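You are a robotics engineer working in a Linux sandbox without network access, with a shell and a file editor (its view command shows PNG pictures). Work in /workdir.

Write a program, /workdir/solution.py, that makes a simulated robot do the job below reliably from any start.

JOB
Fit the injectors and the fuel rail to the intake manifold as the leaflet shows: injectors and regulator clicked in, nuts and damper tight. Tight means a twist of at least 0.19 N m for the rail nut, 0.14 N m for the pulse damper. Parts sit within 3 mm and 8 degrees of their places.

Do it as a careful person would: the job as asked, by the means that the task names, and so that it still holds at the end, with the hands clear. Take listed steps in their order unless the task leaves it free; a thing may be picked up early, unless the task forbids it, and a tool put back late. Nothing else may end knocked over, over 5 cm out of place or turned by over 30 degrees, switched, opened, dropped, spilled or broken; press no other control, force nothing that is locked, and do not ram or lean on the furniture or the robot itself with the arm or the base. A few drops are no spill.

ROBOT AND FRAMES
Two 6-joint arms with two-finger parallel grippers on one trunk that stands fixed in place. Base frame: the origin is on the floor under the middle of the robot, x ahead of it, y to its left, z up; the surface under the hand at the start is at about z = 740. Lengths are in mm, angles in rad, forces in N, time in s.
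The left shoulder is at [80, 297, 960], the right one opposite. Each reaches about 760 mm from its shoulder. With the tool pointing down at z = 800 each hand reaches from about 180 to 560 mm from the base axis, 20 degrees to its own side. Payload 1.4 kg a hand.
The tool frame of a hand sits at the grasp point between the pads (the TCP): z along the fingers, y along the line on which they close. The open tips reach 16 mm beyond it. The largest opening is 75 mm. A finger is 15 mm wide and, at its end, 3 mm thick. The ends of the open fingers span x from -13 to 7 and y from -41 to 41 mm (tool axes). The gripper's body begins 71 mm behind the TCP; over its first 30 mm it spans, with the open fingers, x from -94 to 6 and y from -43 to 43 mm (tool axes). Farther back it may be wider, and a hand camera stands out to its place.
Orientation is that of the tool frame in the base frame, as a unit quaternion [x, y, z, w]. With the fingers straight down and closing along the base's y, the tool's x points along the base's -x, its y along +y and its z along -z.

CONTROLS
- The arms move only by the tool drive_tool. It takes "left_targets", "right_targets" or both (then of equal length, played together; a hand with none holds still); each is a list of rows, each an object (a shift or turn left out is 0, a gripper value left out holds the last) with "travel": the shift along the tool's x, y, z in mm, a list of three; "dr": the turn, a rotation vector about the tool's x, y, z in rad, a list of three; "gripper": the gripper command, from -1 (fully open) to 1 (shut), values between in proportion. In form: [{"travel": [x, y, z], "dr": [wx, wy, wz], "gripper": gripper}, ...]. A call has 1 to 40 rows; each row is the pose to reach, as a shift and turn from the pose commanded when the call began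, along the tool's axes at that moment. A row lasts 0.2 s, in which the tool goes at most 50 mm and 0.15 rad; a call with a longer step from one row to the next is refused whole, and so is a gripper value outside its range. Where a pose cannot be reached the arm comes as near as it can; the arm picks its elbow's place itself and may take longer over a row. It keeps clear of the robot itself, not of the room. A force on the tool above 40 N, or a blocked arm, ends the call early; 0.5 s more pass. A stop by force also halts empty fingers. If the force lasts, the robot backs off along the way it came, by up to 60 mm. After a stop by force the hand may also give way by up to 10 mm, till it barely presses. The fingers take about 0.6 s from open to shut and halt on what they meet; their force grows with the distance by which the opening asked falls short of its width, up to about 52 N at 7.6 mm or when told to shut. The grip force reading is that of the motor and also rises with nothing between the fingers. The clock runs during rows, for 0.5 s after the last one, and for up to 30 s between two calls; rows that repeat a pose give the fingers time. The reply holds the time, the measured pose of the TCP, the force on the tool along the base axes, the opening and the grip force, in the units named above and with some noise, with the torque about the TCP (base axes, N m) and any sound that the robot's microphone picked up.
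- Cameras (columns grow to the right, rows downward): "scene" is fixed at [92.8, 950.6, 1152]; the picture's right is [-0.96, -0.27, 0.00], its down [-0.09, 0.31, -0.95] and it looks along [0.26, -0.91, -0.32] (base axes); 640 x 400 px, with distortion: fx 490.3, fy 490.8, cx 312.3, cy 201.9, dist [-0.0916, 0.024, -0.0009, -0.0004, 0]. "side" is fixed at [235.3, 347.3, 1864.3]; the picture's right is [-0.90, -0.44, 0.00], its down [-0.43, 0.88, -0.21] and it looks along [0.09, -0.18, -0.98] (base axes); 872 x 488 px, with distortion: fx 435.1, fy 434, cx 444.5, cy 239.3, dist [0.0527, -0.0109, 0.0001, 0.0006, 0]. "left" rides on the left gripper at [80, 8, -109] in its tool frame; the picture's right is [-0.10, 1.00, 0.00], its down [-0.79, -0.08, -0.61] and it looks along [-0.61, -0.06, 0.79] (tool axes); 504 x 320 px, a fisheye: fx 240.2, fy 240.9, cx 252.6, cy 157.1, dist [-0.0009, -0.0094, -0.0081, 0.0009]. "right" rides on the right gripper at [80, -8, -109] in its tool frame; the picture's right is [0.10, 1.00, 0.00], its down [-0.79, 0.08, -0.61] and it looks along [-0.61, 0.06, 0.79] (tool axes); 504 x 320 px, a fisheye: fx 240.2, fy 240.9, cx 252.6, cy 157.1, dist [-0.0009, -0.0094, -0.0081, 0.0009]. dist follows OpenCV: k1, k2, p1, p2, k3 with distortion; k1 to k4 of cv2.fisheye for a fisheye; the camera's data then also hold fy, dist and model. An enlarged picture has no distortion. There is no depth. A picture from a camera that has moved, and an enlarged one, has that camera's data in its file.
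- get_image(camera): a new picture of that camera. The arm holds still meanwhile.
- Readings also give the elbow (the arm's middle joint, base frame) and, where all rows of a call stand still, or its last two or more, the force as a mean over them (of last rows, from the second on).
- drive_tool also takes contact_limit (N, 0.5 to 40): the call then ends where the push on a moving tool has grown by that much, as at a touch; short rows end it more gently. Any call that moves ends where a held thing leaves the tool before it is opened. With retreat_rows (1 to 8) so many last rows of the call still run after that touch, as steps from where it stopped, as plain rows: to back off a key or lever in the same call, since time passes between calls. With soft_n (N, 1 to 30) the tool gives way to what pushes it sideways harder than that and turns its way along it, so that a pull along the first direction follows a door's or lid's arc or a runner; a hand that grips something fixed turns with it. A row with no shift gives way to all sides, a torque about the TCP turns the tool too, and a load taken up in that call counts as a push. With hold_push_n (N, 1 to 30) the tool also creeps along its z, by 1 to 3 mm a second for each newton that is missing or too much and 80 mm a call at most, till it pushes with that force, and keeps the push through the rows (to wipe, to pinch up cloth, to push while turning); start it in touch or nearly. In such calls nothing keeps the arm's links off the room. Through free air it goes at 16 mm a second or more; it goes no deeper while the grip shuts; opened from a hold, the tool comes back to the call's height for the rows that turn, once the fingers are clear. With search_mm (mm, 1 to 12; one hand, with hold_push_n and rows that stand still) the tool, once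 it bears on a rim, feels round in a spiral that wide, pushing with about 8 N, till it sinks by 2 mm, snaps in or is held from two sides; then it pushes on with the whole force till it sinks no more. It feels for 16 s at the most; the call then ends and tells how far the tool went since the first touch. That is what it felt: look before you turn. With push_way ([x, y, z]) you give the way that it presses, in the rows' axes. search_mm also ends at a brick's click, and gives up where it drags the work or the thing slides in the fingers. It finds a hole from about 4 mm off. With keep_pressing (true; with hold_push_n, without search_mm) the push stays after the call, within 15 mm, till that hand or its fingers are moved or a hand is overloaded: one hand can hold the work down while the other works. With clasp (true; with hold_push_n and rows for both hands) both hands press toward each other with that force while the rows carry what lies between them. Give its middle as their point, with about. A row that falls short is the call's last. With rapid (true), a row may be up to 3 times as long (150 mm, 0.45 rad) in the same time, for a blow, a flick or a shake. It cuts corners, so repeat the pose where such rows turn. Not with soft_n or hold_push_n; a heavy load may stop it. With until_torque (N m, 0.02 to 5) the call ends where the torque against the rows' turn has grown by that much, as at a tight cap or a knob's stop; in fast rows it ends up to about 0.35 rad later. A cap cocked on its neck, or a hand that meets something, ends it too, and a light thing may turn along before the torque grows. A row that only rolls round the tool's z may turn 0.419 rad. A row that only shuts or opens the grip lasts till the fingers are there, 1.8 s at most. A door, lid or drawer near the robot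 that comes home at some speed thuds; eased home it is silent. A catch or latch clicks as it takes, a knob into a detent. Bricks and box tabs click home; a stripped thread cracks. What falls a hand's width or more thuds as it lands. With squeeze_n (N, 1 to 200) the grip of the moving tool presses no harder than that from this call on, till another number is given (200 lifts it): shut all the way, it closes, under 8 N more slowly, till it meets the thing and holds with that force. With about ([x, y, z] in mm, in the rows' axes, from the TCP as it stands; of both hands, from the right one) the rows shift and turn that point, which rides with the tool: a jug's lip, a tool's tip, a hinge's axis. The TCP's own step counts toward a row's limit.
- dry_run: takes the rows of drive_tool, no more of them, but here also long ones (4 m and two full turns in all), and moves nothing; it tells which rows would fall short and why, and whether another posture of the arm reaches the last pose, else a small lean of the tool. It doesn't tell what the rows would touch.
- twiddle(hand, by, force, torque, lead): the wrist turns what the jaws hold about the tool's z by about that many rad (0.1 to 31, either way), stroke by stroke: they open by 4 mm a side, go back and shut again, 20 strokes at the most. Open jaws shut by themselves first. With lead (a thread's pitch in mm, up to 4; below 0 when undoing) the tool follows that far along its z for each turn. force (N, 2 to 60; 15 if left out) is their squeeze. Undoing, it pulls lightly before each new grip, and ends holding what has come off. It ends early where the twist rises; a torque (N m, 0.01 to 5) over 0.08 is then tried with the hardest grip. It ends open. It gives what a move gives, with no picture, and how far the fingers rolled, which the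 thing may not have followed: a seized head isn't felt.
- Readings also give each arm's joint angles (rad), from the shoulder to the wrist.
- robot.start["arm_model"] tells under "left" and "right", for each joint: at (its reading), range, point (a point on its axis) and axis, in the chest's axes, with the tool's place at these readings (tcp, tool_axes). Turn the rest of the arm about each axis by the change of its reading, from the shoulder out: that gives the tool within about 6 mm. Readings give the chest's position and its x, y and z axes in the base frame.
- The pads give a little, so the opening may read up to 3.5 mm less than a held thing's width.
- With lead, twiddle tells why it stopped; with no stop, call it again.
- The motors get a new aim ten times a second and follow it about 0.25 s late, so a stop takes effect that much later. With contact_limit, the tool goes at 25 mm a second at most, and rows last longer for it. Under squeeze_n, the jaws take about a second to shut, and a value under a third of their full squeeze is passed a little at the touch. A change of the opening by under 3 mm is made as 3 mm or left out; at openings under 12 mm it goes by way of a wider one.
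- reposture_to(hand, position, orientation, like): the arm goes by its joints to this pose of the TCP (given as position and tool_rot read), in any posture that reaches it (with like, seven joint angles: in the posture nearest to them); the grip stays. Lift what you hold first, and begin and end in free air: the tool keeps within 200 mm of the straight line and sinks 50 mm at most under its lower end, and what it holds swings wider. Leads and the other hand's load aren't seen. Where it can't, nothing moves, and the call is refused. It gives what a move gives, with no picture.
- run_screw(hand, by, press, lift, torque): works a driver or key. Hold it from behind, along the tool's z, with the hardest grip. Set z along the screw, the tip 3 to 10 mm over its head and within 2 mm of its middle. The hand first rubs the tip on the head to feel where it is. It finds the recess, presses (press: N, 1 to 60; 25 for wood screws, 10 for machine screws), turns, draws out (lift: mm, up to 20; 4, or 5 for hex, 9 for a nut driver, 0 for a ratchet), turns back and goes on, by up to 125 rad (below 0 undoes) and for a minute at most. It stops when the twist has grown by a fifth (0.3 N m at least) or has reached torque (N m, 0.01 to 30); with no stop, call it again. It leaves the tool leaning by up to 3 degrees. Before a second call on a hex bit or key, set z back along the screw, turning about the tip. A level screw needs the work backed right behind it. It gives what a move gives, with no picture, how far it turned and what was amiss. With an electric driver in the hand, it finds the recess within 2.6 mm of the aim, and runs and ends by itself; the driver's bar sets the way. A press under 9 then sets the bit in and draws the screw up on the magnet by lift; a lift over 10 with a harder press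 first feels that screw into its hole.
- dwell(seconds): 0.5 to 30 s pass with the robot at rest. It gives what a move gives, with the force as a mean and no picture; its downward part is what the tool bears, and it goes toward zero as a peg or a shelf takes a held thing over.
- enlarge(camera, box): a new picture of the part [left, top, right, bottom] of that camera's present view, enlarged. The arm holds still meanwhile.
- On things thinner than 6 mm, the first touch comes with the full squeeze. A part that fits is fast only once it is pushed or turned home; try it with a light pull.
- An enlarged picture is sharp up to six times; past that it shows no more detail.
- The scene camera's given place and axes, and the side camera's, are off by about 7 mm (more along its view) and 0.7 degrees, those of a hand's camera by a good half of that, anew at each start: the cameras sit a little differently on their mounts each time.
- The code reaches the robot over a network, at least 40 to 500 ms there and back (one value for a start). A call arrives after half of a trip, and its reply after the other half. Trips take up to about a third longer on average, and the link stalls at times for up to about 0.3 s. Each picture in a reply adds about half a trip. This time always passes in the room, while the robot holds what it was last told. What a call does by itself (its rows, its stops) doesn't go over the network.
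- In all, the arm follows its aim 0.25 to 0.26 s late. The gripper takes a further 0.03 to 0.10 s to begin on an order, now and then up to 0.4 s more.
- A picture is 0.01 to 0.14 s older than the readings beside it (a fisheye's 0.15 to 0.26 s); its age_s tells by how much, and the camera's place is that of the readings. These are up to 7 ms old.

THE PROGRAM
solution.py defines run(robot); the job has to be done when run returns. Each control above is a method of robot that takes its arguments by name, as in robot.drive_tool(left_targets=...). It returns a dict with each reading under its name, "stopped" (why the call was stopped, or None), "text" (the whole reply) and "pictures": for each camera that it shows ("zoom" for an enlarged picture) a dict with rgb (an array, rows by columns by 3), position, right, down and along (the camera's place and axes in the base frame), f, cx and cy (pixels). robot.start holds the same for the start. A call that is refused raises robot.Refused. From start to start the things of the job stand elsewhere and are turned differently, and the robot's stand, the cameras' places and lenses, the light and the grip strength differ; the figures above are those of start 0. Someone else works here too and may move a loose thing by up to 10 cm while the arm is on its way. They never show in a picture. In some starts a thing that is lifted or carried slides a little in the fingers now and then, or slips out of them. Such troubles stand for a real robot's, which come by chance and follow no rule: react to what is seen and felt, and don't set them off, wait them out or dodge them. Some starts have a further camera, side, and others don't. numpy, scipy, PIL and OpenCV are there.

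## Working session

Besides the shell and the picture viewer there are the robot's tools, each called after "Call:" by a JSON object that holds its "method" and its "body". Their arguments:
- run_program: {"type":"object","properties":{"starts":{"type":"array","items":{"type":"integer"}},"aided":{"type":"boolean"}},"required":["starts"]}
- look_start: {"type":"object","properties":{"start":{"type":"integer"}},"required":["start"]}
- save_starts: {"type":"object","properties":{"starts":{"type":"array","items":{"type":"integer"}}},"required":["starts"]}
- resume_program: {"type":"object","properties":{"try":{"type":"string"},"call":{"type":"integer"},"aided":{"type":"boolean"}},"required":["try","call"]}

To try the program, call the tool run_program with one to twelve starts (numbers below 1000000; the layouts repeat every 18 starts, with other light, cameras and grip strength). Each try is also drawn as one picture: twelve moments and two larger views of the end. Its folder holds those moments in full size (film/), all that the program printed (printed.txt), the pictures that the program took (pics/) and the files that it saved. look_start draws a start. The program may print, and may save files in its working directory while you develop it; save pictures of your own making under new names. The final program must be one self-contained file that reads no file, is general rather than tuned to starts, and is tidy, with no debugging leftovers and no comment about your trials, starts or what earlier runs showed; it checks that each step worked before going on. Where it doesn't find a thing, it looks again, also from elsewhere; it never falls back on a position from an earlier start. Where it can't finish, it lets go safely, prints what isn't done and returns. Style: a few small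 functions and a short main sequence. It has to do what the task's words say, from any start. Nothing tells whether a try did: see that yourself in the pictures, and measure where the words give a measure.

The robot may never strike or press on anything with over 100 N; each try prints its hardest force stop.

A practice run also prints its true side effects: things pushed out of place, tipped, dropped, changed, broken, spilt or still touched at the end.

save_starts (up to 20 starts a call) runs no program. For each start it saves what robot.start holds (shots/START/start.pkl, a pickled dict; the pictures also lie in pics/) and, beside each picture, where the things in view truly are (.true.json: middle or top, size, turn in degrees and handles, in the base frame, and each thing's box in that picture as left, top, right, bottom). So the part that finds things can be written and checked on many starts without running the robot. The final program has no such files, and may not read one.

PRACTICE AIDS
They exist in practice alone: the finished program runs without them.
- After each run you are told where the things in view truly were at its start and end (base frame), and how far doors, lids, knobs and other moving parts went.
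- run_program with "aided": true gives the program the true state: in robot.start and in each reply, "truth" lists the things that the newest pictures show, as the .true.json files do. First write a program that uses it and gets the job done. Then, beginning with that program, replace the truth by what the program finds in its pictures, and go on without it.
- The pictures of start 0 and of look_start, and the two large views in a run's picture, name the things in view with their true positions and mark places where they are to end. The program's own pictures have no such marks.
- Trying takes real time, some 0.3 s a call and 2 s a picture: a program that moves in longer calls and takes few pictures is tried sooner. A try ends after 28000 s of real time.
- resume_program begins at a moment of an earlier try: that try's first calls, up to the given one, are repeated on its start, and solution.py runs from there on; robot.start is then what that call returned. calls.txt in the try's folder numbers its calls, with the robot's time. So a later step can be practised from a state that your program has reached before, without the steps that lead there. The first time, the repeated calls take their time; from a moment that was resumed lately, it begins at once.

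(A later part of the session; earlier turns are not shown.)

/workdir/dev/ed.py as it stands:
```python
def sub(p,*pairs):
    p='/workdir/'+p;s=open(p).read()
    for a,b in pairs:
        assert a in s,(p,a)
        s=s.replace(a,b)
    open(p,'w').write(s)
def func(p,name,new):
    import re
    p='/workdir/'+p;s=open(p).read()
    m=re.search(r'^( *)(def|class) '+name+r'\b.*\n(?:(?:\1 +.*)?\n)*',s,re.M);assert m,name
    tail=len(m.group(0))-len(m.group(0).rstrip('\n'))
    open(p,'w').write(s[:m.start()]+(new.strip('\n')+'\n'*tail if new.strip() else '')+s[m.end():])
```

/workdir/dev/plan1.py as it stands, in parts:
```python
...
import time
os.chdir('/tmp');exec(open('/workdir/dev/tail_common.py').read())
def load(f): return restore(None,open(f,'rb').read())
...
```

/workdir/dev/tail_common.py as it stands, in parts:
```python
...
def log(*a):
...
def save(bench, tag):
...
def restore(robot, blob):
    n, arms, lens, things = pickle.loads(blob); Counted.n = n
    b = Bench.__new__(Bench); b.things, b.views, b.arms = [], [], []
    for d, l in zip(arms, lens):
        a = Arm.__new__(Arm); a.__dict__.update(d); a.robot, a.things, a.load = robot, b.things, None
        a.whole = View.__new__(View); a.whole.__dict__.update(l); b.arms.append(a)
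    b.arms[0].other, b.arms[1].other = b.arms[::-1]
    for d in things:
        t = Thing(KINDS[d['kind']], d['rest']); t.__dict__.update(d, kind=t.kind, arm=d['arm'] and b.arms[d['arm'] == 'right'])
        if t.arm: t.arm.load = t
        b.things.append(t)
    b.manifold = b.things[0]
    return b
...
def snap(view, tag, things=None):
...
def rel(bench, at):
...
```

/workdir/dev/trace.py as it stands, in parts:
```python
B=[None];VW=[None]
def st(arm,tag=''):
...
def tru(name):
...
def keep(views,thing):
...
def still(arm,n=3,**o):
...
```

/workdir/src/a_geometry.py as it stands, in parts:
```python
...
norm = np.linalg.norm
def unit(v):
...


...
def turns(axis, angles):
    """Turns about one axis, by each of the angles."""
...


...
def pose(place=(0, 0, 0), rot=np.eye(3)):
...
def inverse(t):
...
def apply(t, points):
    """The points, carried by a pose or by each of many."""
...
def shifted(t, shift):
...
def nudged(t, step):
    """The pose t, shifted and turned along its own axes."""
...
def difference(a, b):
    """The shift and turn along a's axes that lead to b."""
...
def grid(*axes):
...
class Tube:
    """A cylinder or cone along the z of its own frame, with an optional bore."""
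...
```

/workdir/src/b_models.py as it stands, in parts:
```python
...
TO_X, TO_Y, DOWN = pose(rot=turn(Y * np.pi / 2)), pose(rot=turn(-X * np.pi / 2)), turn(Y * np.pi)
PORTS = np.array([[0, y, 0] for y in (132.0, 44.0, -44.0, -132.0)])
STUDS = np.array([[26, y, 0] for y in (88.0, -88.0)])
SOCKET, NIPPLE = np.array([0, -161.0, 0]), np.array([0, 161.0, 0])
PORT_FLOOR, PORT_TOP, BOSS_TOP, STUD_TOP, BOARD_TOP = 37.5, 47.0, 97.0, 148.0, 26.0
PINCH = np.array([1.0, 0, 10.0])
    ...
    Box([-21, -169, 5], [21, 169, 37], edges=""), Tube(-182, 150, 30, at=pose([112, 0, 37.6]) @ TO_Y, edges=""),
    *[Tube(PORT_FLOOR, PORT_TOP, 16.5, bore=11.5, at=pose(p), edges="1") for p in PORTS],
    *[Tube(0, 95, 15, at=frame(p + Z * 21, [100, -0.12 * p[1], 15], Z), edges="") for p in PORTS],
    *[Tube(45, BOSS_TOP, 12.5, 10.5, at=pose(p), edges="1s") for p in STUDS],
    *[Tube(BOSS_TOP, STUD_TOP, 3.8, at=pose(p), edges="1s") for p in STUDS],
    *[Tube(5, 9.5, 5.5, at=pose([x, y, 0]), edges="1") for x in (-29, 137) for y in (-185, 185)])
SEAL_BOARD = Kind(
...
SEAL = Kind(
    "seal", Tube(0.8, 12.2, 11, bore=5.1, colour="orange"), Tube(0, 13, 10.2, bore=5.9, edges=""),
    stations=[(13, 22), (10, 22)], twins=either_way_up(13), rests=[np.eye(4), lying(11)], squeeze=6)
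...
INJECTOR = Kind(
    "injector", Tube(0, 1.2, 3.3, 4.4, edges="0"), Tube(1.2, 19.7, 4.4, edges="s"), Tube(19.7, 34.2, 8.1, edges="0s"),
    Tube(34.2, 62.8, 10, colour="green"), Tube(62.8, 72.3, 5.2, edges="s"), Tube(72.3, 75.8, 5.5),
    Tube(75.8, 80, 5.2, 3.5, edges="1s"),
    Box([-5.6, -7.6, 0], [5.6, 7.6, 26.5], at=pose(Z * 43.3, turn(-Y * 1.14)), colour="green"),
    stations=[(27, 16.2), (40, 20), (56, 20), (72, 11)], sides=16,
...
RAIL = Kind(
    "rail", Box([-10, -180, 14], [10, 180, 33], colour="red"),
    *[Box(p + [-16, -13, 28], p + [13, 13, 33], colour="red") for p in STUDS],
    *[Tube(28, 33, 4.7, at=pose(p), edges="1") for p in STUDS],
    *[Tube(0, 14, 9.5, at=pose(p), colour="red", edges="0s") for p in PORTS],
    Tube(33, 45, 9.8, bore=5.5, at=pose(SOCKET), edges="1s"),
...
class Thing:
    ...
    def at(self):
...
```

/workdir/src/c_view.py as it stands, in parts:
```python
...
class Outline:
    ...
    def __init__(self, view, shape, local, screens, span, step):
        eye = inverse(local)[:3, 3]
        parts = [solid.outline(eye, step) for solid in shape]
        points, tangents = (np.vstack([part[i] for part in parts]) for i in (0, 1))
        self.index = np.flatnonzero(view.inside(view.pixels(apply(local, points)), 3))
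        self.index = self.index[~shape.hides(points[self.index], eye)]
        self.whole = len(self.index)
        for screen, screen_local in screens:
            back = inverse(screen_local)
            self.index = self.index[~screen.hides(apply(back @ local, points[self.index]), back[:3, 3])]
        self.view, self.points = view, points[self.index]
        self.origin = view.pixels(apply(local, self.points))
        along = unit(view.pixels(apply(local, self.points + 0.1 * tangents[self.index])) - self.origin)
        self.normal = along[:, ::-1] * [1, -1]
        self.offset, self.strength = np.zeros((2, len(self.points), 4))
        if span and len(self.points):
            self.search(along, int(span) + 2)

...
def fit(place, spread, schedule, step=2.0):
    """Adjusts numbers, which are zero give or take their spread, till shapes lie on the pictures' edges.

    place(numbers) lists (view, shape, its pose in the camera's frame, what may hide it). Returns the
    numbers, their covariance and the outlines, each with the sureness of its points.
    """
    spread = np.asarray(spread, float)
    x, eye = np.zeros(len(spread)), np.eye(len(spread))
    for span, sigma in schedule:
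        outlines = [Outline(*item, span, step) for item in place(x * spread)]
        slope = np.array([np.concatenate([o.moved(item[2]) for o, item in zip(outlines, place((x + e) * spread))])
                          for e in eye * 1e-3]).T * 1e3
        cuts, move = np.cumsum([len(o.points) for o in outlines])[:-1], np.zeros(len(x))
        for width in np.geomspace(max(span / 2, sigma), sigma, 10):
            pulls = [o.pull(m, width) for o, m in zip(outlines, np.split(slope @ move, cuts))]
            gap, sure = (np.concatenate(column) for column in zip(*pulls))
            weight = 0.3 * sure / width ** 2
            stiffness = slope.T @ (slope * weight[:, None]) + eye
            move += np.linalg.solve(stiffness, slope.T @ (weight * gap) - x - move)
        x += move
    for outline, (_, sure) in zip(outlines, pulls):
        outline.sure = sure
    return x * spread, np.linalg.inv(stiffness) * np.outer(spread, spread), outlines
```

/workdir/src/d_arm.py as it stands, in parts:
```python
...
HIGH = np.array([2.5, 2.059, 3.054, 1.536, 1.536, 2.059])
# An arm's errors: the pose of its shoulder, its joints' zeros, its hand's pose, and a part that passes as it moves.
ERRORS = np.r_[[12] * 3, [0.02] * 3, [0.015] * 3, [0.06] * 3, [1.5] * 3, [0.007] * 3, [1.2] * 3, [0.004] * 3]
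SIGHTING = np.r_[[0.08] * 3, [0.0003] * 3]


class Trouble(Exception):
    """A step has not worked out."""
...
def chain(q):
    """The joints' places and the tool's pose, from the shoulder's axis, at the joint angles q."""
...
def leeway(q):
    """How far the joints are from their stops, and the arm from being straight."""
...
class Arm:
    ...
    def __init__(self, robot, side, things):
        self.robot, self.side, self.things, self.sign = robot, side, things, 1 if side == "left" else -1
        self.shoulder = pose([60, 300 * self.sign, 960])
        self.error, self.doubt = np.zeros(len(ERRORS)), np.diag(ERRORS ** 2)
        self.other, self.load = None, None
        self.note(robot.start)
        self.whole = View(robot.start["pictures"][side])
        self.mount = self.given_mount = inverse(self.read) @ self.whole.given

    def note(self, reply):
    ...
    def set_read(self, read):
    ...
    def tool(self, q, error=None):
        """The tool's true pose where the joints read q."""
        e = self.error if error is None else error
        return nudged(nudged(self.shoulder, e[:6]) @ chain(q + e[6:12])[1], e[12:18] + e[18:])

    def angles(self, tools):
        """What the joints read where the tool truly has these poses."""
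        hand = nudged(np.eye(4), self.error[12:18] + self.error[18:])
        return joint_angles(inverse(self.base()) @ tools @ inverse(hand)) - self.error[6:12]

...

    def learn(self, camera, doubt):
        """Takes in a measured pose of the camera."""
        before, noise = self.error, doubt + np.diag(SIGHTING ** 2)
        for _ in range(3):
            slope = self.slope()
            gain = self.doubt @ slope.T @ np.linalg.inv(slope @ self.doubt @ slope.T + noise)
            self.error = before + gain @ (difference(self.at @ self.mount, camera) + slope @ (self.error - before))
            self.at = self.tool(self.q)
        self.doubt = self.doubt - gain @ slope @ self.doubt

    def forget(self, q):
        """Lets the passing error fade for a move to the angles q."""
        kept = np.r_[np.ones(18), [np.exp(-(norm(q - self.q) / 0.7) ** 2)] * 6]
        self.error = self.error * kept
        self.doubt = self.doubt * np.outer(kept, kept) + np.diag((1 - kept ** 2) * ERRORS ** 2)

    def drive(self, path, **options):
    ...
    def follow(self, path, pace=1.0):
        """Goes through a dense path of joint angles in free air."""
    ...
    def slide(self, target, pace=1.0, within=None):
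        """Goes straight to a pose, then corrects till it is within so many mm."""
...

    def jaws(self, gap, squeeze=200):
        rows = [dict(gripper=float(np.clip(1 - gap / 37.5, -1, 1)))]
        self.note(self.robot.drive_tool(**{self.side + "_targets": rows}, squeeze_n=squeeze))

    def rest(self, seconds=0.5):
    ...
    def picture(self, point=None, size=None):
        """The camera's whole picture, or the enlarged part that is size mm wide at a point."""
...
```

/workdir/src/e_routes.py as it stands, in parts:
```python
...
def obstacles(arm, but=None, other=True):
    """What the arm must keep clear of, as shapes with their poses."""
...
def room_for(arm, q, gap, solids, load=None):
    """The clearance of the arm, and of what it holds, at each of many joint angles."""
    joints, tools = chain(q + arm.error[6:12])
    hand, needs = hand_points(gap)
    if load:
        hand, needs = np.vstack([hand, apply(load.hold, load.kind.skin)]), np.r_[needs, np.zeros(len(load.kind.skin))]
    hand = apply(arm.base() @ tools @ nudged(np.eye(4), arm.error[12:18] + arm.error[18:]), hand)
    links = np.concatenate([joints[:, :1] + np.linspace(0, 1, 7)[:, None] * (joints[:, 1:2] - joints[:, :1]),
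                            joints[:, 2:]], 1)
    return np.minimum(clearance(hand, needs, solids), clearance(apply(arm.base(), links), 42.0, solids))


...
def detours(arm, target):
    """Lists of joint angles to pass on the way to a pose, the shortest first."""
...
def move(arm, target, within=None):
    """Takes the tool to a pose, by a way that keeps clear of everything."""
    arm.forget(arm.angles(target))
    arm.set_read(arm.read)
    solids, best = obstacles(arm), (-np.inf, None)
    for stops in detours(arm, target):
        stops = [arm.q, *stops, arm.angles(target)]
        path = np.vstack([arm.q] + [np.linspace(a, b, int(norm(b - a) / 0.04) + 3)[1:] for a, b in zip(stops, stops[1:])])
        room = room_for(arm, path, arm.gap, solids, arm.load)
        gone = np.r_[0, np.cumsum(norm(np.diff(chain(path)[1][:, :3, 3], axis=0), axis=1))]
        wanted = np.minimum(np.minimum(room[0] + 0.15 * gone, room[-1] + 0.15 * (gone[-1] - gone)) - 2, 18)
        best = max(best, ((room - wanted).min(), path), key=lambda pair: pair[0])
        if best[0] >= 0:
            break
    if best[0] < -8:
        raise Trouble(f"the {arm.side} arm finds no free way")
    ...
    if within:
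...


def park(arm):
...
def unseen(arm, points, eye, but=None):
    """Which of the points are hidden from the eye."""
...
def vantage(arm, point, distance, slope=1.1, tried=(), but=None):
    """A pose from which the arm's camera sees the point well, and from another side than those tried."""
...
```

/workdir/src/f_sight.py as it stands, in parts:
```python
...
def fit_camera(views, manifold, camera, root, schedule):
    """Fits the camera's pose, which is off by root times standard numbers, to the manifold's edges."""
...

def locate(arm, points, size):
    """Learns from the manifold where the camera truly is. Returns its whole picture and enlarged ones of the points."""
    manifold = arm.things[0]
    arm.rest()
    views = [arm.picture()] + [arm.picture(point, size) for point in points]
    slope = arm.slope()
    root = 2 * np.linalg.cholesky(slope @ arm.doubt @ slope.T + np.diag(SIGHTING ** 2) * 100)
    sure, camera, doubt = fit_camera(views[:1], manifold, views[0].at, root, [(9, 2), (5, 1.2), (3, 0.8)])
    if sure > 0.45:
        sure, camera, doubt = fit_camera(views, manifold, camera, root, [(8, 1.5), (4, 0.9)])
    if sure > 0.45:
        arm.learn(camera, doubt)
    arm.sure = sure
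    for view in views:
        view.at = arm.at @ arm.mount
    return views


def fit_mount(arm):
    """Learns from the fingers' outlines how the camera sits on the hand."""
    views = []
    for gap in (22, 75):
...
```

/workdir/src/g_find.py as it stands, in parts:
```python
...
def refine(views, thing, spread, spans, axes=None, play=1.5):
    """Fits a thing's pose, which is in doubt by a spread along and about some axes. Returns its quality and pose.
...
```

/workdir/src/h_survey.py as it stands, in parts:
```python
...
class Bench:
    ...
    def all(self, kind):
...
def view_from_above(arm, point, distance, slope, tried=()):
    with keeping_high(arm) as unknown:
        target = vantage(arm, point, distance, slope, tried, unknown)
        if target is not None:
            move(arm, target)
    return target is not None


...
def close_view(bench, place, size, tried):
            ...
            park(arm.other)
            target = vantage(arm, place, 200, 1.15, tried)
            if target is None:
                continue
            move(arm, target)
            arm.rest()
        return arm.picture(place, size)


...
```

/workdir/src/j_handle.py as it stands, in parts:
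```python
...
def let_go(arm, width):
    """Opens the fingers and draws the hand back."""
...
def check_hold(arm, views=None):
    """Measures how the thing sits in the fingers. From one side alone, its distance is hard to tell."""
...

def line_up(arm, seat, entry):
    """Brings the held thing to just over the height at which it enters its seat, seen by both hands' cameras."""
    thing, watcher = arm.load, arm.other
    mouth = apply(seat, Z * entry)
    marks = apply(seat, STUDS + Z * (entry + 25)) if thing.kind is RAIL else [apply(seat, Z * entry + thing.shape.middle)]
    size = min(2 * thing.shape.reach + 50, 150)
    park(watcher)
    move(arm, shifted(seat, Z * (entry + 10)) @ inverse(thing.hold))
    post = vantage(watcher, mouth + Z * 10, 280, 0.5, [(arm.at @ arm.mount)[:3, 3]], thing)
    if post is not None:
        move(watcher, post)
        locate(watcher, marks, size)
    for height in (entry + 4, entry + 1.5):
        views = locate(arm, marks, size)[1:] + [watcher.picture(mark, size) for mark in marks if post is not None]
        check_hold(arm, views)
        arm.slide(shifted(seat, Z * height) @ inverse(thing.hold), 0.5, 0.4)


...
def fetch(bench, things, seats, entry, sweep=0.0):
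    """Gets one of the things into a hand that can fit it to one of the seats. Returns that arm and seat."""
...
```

View /tmp/a.png

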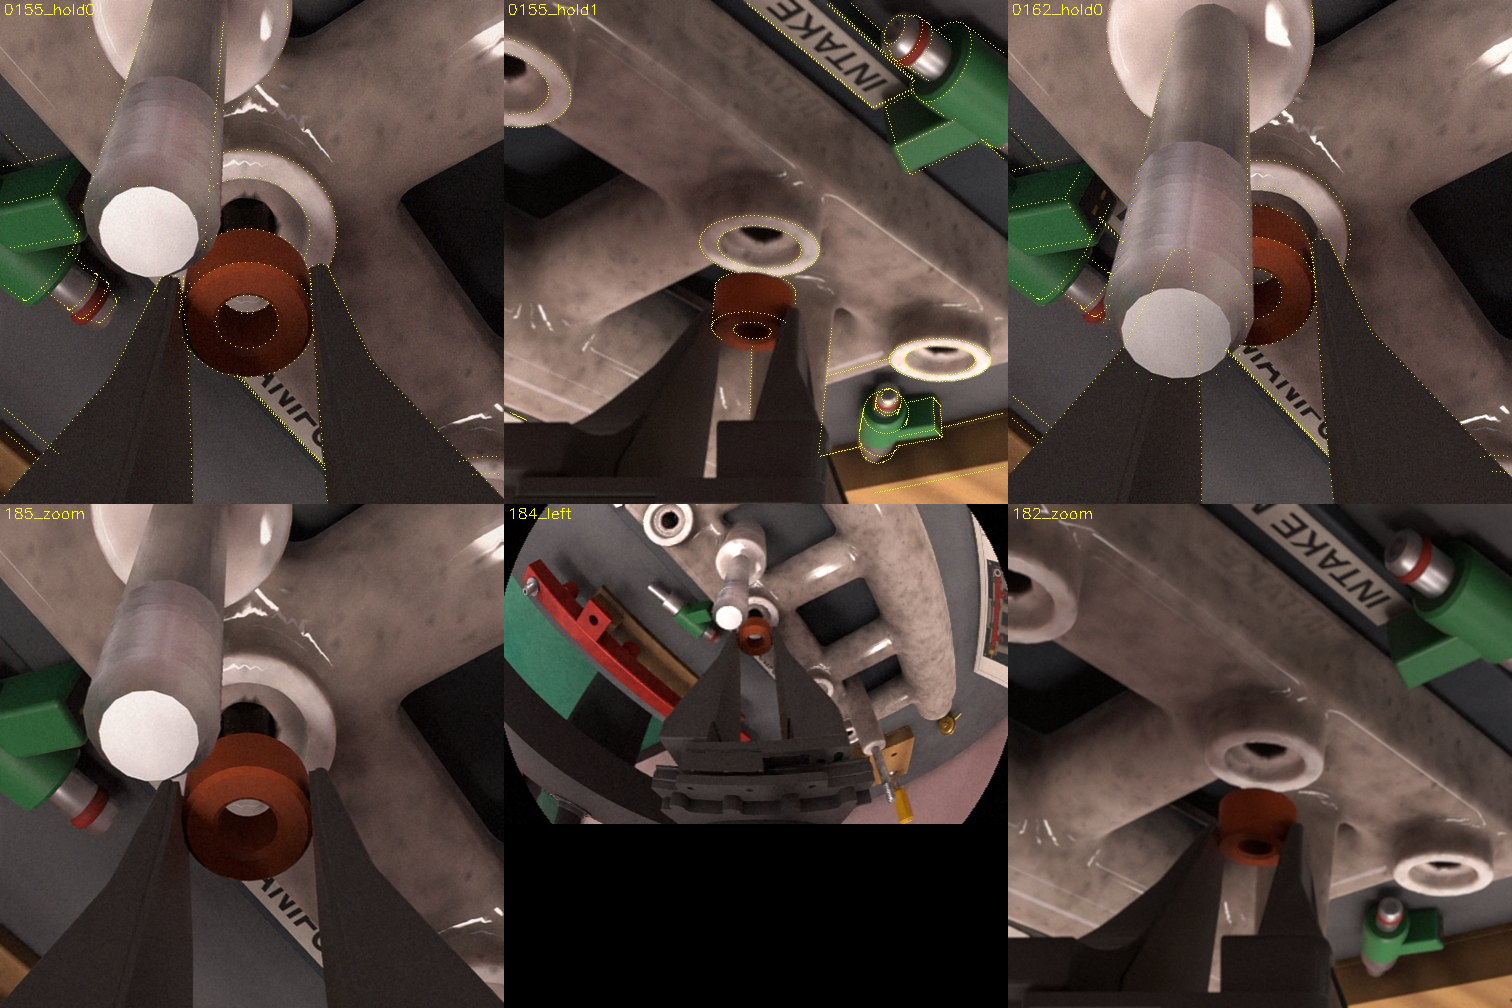

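```bash
cd /workdir; cat > /tmp/e.py <<'EOF'
import sys;sys.path.insert(0,'dev')
from ed import *
sub('src/b_models.py',('PORT_FLOOR, PORT_TOP, BOSS_TOP, STUD_TOP, BOARD_TOP = 37.5,','PORT_FLOOR, PORT_TOP, BOSS_TOP, STUD_TOP, BOARD_TOP = 42.5,'),
 ('''    *[Tube(BOSS_TOP, STUD_TOP, 3.8, at=pose(p), edges="1s") for p in STUDS],
''','''    *[Tube(BOSS_TOP, STUD_TOP - 1, 3.9, at=pose(p), edges="s") for p in STUDS],
    *[Tube(STUD_TOP - 1, STUD_TOP, 3.9, 2.9, at=pose(p), edges="1") for p in STUDS],
'''),('Tube(PORT_FLOOR, PORT_TOP, 16.5','Tube(37, PORT_TOP, 16.5'))
sub('src/c_view.py',('''        self.normal = along[:, ::-1] * [1, -1]
''','''        self.normal = along[:, ::-1] * [1, -1]
        self.play = 0.2 * view.focal[0] / norm(self.points - eye, axis=1)
'''),('''        for width in np.geomspace''','''        play = np.concatenate([o.play for o in outlines])
        for width in np.geomspace'''),('weight = 0.3 * sure / width ** 2','weight = 0.5 * sure / (width ** 2 + play ** 2)'))
sub('src/d_arm.py',('''# An arm's errors: the pose of its shoulder, its joints' zeros, its hand's pose, and a part that passes as it moves.
ERRORS = np.r_[[12] * 3, [0.02] * 3, [0.015] * 3, [0.06] * 3, [1.5] * 3, [0.007] * 3, [1.2] * 3, [0.004] * 3]
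SIGHTING = np.r_[[0.08] * 3, [0.0003] * 3]
''','''# An arm's lasting errors (its shoulder's pose, its joints' zeros, its hand's pose), and those that change as it moves.
ERRORS = np.r_[[12] * 3, [0.02] * 3, [0.015] * 3, [0.06] * 3, [1.5] * 3, [0.007] * 3]
WANDER = np.r_[[1.3] * 3, [0.005] * 3]
'''),('self.error, self.doubt = np.zeros(len(ERRORS)), np.diag(ERRORS ** 2)','self.error, self.doubt, self.wander = np.zeros(len(ERRORS)), np.diag(ERRORS ** 2), np.zeros(6)'),
('e[12:18] + e[18:])','e[12:] + self.wander)'),('self.error[12:18] + self.error[18:]','self.error[12:] + self.wander'))
func('src/d_arm.py','learn','''
    def learn(self, camera, doubt):
        """Takes in a measured pose of the camera. What the lasting errors leave open holds only nearby."""
        before, noise, self.wander = self.error, doubt + np.diag(WANDER ** 2), np.zeros(6)
        for _ in range(3):
            self.at = self.tool(self.q)
            slope = self.slope()
            gain = self.doubt @ slope.T @ np.linalg.inv(slope @ self.doubt @ slope.T + noise)
            self.error = before + gain @ (difference(self.at @ self.mount, camera) + slope @ (self.error - before))
        self.doubt = self.doubt - gain @ slope @ self.doubt + np.diag((0.005 * ERRORS) ** 2)
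        for _ in range(2):
            self.wander = self.wander + difference(self.tool(self.q), camera @ inverse(self.mount))
        self.at = self.tool(self.q)
''')
func('src/d_arm.py','forget','''
    def forget(self, q):
        """Lets the error that holds only nearby fade for a move to the angles q."""
        self.wander = self.wander * np.exp(-(norm(q - self.q) / 0.7) ** 2)
        self.at = self.tool(self.q)
''')
sub('src/e_routes.py',('arm.error[12:18] + arm.error[18:]','arm.error[12:] + arm.wander'),('''    arm.set_read(arm.read)
    solids, best''','''    solids, best'''))
func('src/f_sight.py','locate','''
def locate(arm, points, size):
    """Learns from the manifold where the camera truly is. Returns its whole picture and enlarged ones of the points."""
    manifold = arm.things[0]
    arm.rest()
    views = [arm.picture()] + [arm.picture(point, size) for point in points]
    slope = arm.slope()
    root = 2 * np.linalg.cholesky(slope @ arm.doubt @ slope.T + np.diag(WANDER ** 2))
    sure, camera, doubt = fit_camera(views[:1], manifold, views[0].at, root, [(9, 2), (5, 1.2), (3, 0.8)])
    for step in np.r_[np.eye(6), -np.eye(6)] if sure < 0.55 else []:
        other = fit_camera(views[:1], manifold, nudged(views[0].at, root @ step), 2 * root, [(14, 3), (7, 1.5), (3, 0.8)])
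        sure, camera, doubt = max((sure, camera, doubt), other, key=lambda found: found[0])
    if sure > 0.45:
        sure, camera, doubt = fit_camera(views, manifold, camera, root, [(8, 1.5), (4, 0.9)])
    if sure > 0.45:
        arm.learn(camera, doubt)
    arm.sure = sure
    for view in views:
        view.at = arm.at @ arm.mount
    return views
''')
sub('dev/tail_common.py',("a.robot, a.things, a.load = robot, b.things, None","a.robot, a.things, a.load = robot, b.things, None\n        if len(a.error)>18: a.wander=a.error[18:];a.error=a.error[:18];a.doubt=a.doubt[:18,:18]"))
EOF
python3 /tmp/e.py; grep -n "SIGHTING\|18:" src/*.py; cat dev/plan1.py | head -20; cat runs/011_start0/log.txt | cut -c1-200 | head -70
```

```text
from lib import *
import time
os.chdir('/tmp');exec(open('/workdir/dev/tail_common.py').read())
def load(f): return restore(None,open(f,'rb').read())
def seats_of(b,kind):
    M=b.manifold.at
    P={SEAL:[pose(p+Z*42.5) for p in PORTS],INJECTOR:[pose(p+Z*30.8) for p in PORTS],SPACER:[pose(p+Z*97) for p in STUDS],RAIL:[pose(Z*103)],NUT:[pose(p+Z*147) for p in STUDS],
       REGULATOR:[upright(SOCKET+Z*138,-np.pi/2)],DAMPER:[pose(NIPPLE+Z*149)]}[kind]
    return M@np.array(P)
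def desc(kind,g):
    g=inverse(kind.spine)@g;p=apply(g,PINCH);return f'h{p[2]:.0f} t{np.arccos(-g[2,2]):.2f}'
def job(f):
    b=load(f);out=f[14:27]+'\n'
    for kind,entry in((SEAL,5),(INJECTOR,20),(SPACER,51),(RAIL,17),(NUT,1),(REGULATOR,10),(DAMPER,1)):
        seats=seats_of(b,kind);out+=f' {kind.name[:6]}({len(grasps(kind)[0])}):'
        while len(seats):
            things=[t for t in b.all(kind) if not t.fitted]
            if not things: break
            t0=time.time();plan=Plan(b,things[0],seats,entry+20,1.05*(kind in(NUT,DAMPER)))
            (cost,arm,g,w),thing=min(((plan.pick(t),t) for t in things),key=lambda x:x[0][0]);plan.thing=thing
[  78    79] large seal board 0.81
[  78    90] large fittings board 0.77
[  78   103] large rail 0.73
[  78   111] large rail rest 0.72
[  81   122] inspect nut driver [ 429. -363.  835.] 0.55 [  20.5 -367.2   17.6] z[-0.    0.01  1.  ] x[-1.  0. -0.]
[  84   124] inspect spacer [ 307. -246.  782.] 0.70 [-106.  -249.2   24.7] z[0.02 0.01 1.  ] x[-1.   -0.01  0.02]
[  87   126] inspect spacer [ 296. -295.  783.] 0.65 [-116.4 -298.1   24.7] z[0.02 0.01 1.  ] x[-1.    0.01  0.02]
[  88   128] inspect nut [ 366. -259.  770.] 0.75 [ -47.2 -262.4   26.3] z[-0.01 -0.01  1.  ] x[-0.67 -0.74 -0.01]
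[  89   129] inspect nut [ 355. -308.  771.] 0.74 [ -58.1 -311.4   26.4] z[-0.01  0.    1.  ] x[-0.98  0.21 -0.01]
[  90   132] inspect damper [ 316. -343.  792.] 0.57 [ -99.  -345.8   28.6] z[ 0.01 -0.    1.  ] x[-1.    0.    0.01]
[  96   175] inspect regulator [ 553. -299.  757.] 0.60 [ 138.3 -287.6   18.6] z[ 0.42 -0.88 -0.23] x[0.91 0.42 0.05]
[ 100   179] inspect seal [412. 398. 772.] 0.76 [  0.4 396.1  24.8] z[-0.03 -0.02  1.  ] x[-1.    0.02 -0.03]
[ 101   181] inspect seal [437. 366. 772.] 0.79 [ 24.4 363.6  24.7] z[-0.01 -0.01  1.  ] x[-1.   -0.   -0.01]
[ 104   182] inspect seal [413. 334. 772.] 0.76 [  1.6 332.1  24.1] z[-0.04 -0.01  1.  ] x[-1.    0.02 -0.04]
[ 105   183] inspect seal [437. 302. 772.] 0.79 [ 25.5 299.8  24.4] z[-0.01 -0.    1.  ] x[-1.   -0.   -0.01]
[ 111   191] inspect injector [361.  67. 751.] 0.62 [-61.6 113.1   8.8] z[ 0.13 -0.99  0.01] x[-0.93 -0.13 -0.33]
[ 117   201] inspect injector [515. 251. 751.] 0.63 [141.2 280.7   9.5] z[-0.66 -0.75 -0.01] x[ 0.74 -0.66  0.1 ]
[ 123   211] inspect injector [345. 306. 751.] 0.63 [-63.6 349.8  10.3] z[-0.23 -0.97  0.  ] x[-0.97  0.23  0.06]
[ 129   220] inspect injector [273. 409. 751.] 0.57 [-95.5 418.   11.9] z[-1.   -0.07  0.01] x[-0.07  0.99  0.1 ]
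[ 129   220] manifold [0. 0. 0.] z[0. 0. 1.] x[1. 0. 0.]
[ 129   220] seal board [ 85.2 346.7  -0. ] z[ 0.   -0.01  1.  ] x[ 1.    0.01 -0.  ]
[ 129   220] fittings board [ -42.6 -311.6   -0.2] z[0.01 0.01 1.  ] x[ 0.98 -0.22 -0.  ]
[ 129   220] rail [-127.4   38.4   13.3] z[-0.    0.01  1.  ] x[1. 0. 0.]
[ 129   220] rail rest [-125.    38.4   -1.4] z[0. 0. 1.] x[-1. -0.  0.]
[ 129   220] leaflet [249.6 -12.6  -3.7] z[ 0.06 -0.01  1.  ] x[ 0.99 -0.16 -0.06]
[ 129   220] nut driver [  20.5 -367.2   17.6] z[-0.    0.01  1.  ] x[-1.  0. -0.]
[ 129   220] spacer [-106.  -249.2   24.7] z[0.02 0.01 1.  ] x[-1.   -0.01  0.02]
[ 129   220] spacer [-116.4 -298.1   24.7] z[0.02 0.01 1.  ] x[-1.    0.01  0.02]
[ 129   220] nut [ -47.2 -262.4   26.3] z[-0.01 -0.01  1.  ] x[-0.67 -0.74 -0.01]
[ 129   220] nut [ -58.1 -311.4   26.4] z[-0.01  0.    1.  ] x[-0.98  0.21 -0.01]
[ 129   220] damper [ -99.  -345.8   28.6] z[ 0.01 -0.    1.  ] x[-1.    0.    0.01]
[ 129   220] regulator [ 138.3 -287.6   18.6] z[ 0.42 -0.88 -0.23] x[0.91 0.42 0.05]
[ 129   220] seal [  0.4 396.1  24.8] z[-0.03 -0.02  1.  ] x[-1.    0.02 -0.03]
[ 129   220] seal [ 24.4 363.6  24.7] z[-0.01 -0.01  1.  ] x[-1.   -0.   -0.01]
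[ 129   220] seal [  1.6 332.1  24.1] z[-0.04 -0.01  1.  ] x[-1.    0.02 -0.04]
[ 129   220] seal [ 25.5 299.8  24.4] z[-0.01 -0.    1.  ] x[-1.   -0.   -0.01]
[ 129   220] injector [-61.6 113.1   8.8] z[ 0.13 -0.99  0.01] x[-0.93 -0.13 -0.33]
[ 129   220] injector [141.2 280.7   9.5] z[-0.66 -0.75 -0.01] x[ 0.74 -0.66  0.1 ]
[ 129   220] injector [-63.6 349.8  10.3] z[-0.23 -0.97  0.  ] x[-0.97  0.23  0.06]
[ 129   220] injector [-95.5 418.   11.9] z[-1.   -0.07  0.01] x[-0.07  0.99  0.1 ]
[ 129   220] [412.71   4.33 740.  ]
```

```bash
cd /workdir; cat > /tmp/e.py <<'EOF'
import sys;sys.path.insert(0,'dev')
from ed import *
func('src/e_routes.py','move','''
def route(arm, target):
    """A dense path of joint angles to a pose that keeps clear of everything, if there is one."""
    solids, best = obstacles(arm), (-8, None)
    for stops in detours(arm, target):
        stops = [arm.q, *stops, arm.angles(target)]
        path = np.vstack([arm.q] + [np.linspace(a, b, int(norm(b - a) / 0.04) + 3)[1:] for a, b in zip(stops, stops[1:])])
        room = room_for(arm, path, arm.gap, solids, arm.load)
        gone = np.r_[0, np.cumsum(norm(np.diff(chain(path)[1][:, :3, 3], axis=0), axis=1))]
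        wanted = np.minimum(np.minimum(room[0] + 0.15 * gone, room[-1] + 0.15 * (gone[-1] - gone)) - 2, 18)
        best = max(best, ((room - wanted).min(), path), key=lambda pair: pair[0])
        if best[0] >= 0:
            break
    return best[1]


def move(arm, target):
    arm.forget(arm.angles(target))
    path = route(arm, target)
    if path is None:
        raise Trouble(f"the {arm.side} arm finds no free way")
    arm.follow(path)
''')
func('src/e_routes.py','vantage','''
def vantages(arm, point, distance, slope, tried, but):
    """Poses from which the arm's camera sees the point well, and from another side than those tried."""
    yaw, fall, away = grid(np.arange(-2.2, 2.3, 0.2), np.arange(0.35, 1.6, 0.12), distance * np.array([1, 1.3, 1.7, 2.2])).T
    rays = np.c_[np.cos(fall) * np.cos(yaw), np.cos(fall) * np.sin(yaw), -np.sin(fall)]
    rots = turns(Z, yaw) @ DOWN @ turns(Y, fall - 1.26)
    eyes = point - rays * away[:, None]
    tools = pose(eyes - rots @ arm.mount[:3, 3], rots)
    q = arm.angles(tools)
    cost = np.abs(fall - slope) + 2 * np.log(away / distance) + 0.2 * np.abs(q[:, 4:]).sum(1) + 0.1 * norm(q - arm.q, axis=1)
    for eye in tried:
        cost += 2 * (rays @ unit(point - eye)) ** 4
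    order = np.array([i for i in np.argsort(cost) if leeway(q[i]) > 0.08][:300], int)
    if len(order):
        order = order[room_for(arm, q[order], arm.gap, obstacles(arm), arm.load) > 20][:60]
    hidden = [unseen(arm, point + grid([-8, 0, 8], [-8, 0, 8], [-4, 6]), eyes[i], but).mean() for i in order]
    return tools[order[np.argsort(cost[order] + 5 * np.array(hidden))]]


def go_and_see(arm, point, distance, slope, tried=(), but=None):
    """Takes the arm's camera to where it sees the point; tells whether it could."""
    for target in vantages(arm, point, distance, slope, tried, but)[:15:3]:
        if route(arm, target) is not None:
            move(arm, target)
            return True
    return False
''')
sub('src/h_survey.py',('''        target = vantage(arm, point, distance, slope, tried, unknown)
        if target is not None:
            move(arm, target)
    return target is not None
''','''        return go_and_see(arm, point, distance, slope, tried, unknown)
'''),('''            target = vantage(arm, place, 200, 1.15, tried)
            if target is None:
                continue
            move(arm, target)
''','''            if not go_and_see(arm, place, 200, 1.15, tried):
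                continue
'''))
func('src/j_handle.py','line_up','''
def line_up(arm, seat, entry):
    """Brings the held thing to just over the height at which it enters its seat, seen by both hands' cameras."""
    thing, watcher = arm.load, arm.other
    mouth = apply(seat, np.zeros(3)) + Z * entry
    marks = apply(seat, STUDS + Z * 25) + Z * entry if thing.kind is RAIL else [apply(seat, thing.shape.middle) + Z * entry]
    size = min(2 * thing.shape.reach + 50, 150)
    park(watcher)
    move(arm, shifted(seat, Z * (entry + 10)) @ inverse(thing.hold))
    watching = go_and_see(watcher, np.mean([mouth, *marks], 0), 260, 0.55, [(arm.at @ arm.mount)[:3, 3]], thing)
    if watching:
        locate(watcher, marks, size)
    for height in (entry + 4, entry + 1.5):
        views = locate(arm, marks, size)[1:] + [watcher.picture(mark, size) for mark in marks if watching]
        check_hold(arm, views)
        arm.slide(shifted(seat, Z * height) @ inverse(thing.hold), 0.5, 0.4)
''')
sub('src/d_arm.py',('''    def jaws(self''','''    def push(self, force, **options):
        """Pushes straight down till the force is there."""
        rows = {self.side + "_targets": [{}] * 3}
        return self.note(self.robot.drive_tool(**rows, hold_push_n=force, push_way=(-self.at[2, :3]).tolist(), **options))

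    def jaws(self'''))
EOF
python3 /tmp/e.py
cat >> dev/trace.py <<'EOF'
def see(arm,t,size=70):
    vs=[a.picture(t.middle,size) for a in (arm,arm.other)];q,t.rest=refine(vs,t,[2,2,4,.1,.1,.1],[6,3,1],play=.3);log('  see',f'{q:.2f}',rel(B[0],t.at));[snap(v,f'see{i}') for i,v in enumerate(vs)];keep(vs,t)
EOF
cat > dev/e2.py <<'EOF'
def body(b):
    seats=b.manifold.at@pose(PORTS+Z*42.5)
    for n in range(4):
        arm,seat=fetch(b,[t for t in b.all(SEAL) if not t.fitted],seats,4.5);t=arm.load
        seats=seats[norm(seats[:,:2,3]-seat[:2,3],axis=1)>5]
        line_up(arm,seat,4.5);st(arm,'lined')
        arm.push(4);st(arm,'p4')
        if n==0: still(arm,4,soft_n=1);st(arm,'soft')
        if n==1: arm.push(1);st(arm,'p1')
        let_go(arm,arm.width);t.fitted=True
        see(arm,t);tru('injector seal')
    save(b,'seals')
    seats=b.manifold.at@pose(PORTS+Z*31)
    arm,seat=fetch(b,b.all(INJECTOR),seats,24.5);t=arm.load;save(b,'fetched')
    line_up(arm,seat,24.5);st(arm,'lined');save(b,'lined')
    for f in (3,6,10,15,20,25):
        r=arm.push(f);st(arm,f'p{f}')
    log(r['text'])
    arm.push(1);st(arm,'p1')
    let_go(arm,arm.width);see(arm,t,130);tru('fuel injector')
EOF
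./res.sh 'runs/011_start0/st/*survey*' dev/e2.py
```

```text
1698 solution.py
runs/011_start0/st/0129_survey.pkl
```

Call:
{"method": "resume_program", "body": {"try": "011_start0", "call": 129, "aided": true}}

```text
start 0: the program ran to its end; ended at 586 s after 257 calls; force stops 0; side effects: none; picture: runs/014_start0/film.png
truly, at the start (base frame, mm): injector seal middle [427.0, 391.0, 772.0], turned -90.0 degrees; injector seal middle [452.0, 359.0, 772.0], turned -90.0 degrees; injector seal middle [428.0, 327.0, 772.0], turned -90.0 degrees; injector seal middle [452.0, 295.0, 772.0], turned -90.0 degrees; rail spacer middle [319.0, -248.0, 783.0], turned -103.0 degrees; rail spacer middle [308.0, -297.0, 783.0], turned -103.0 degrees; fuel rail middle [314.0, 38.0, 777.0], turned -90.0 degrees; fuel injector middle [364.0, 306.0, 749.0], turned -13.0 degrees; fuel injector middle [533.0, 253.0, 749.0], turned -42.0 degrees; fuel injector middle [297.0, 401.0, 749.0], turned -86.0 degrees; fuel injector middle [378.0, 73.0, 753.0], turned -173.0 degrees; rail nut middle [377.0, -261.0, 771.0], turned -103.0 degrees; rail nut middle [366.0, -310.0, 771.0], turned -103.0 degrees; pressure regulator middle [573.0, -301.0, 758.0], turned 25.0 degrees; pulse damper middle [328.0, -346.0, 781.0], turned -103.0 degrees; yellow nut driver middle [441.0, -365.0, 808.0], turned -103.0 degrees
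truly, at the end (base frame, mm): injector seal middle [425.0, -44.0, 789.0], turned -63.0 degrees; injector seal middle [425.0, 44.0, 789.0], turned -136.0 degrees; injector seal middle [425.0, -133.0, 789.0], turned -120.0 degrees; injector seal middle [425.0, 132.0, 791.0], turned 50.0 degrees; rail spacer middle [319.0, -248.0, 783.0], turned -103.0 degrees; rail spacer middle [308.0, -297.0, 783.0], turned -103.0 degrees; fuel rail middle [314.0, 38.0, 777.0], turned -90.0 degrees; fuel injector middle [416.0, -44.0, 816.0], turned -89.0 degrees; fuel injector middle [533.0, 253.0, 749.0], turned -42.0 degrees; fuel injector middle [297.0, 401.0, 749.0], turned -86.0 degrees; fuel injector middle [378.0, 73.0, 753.0], turned -173.0 degrees; rail nut middle [377.0, -261.0, 771.0], turned -103.0 degrees; rail nut middle [366.0, -310.0, 771.0], turned -103.0 degrees; pressure regulator middle [573.0, -301.0, 758.0], turned 25.0 degrees; pulse damper middle [328.0, -346.0, 781.0], turned -103.0 degrees; rail rest middle [300.0, 38.0, 754.0], turned -90.0 degrees
```

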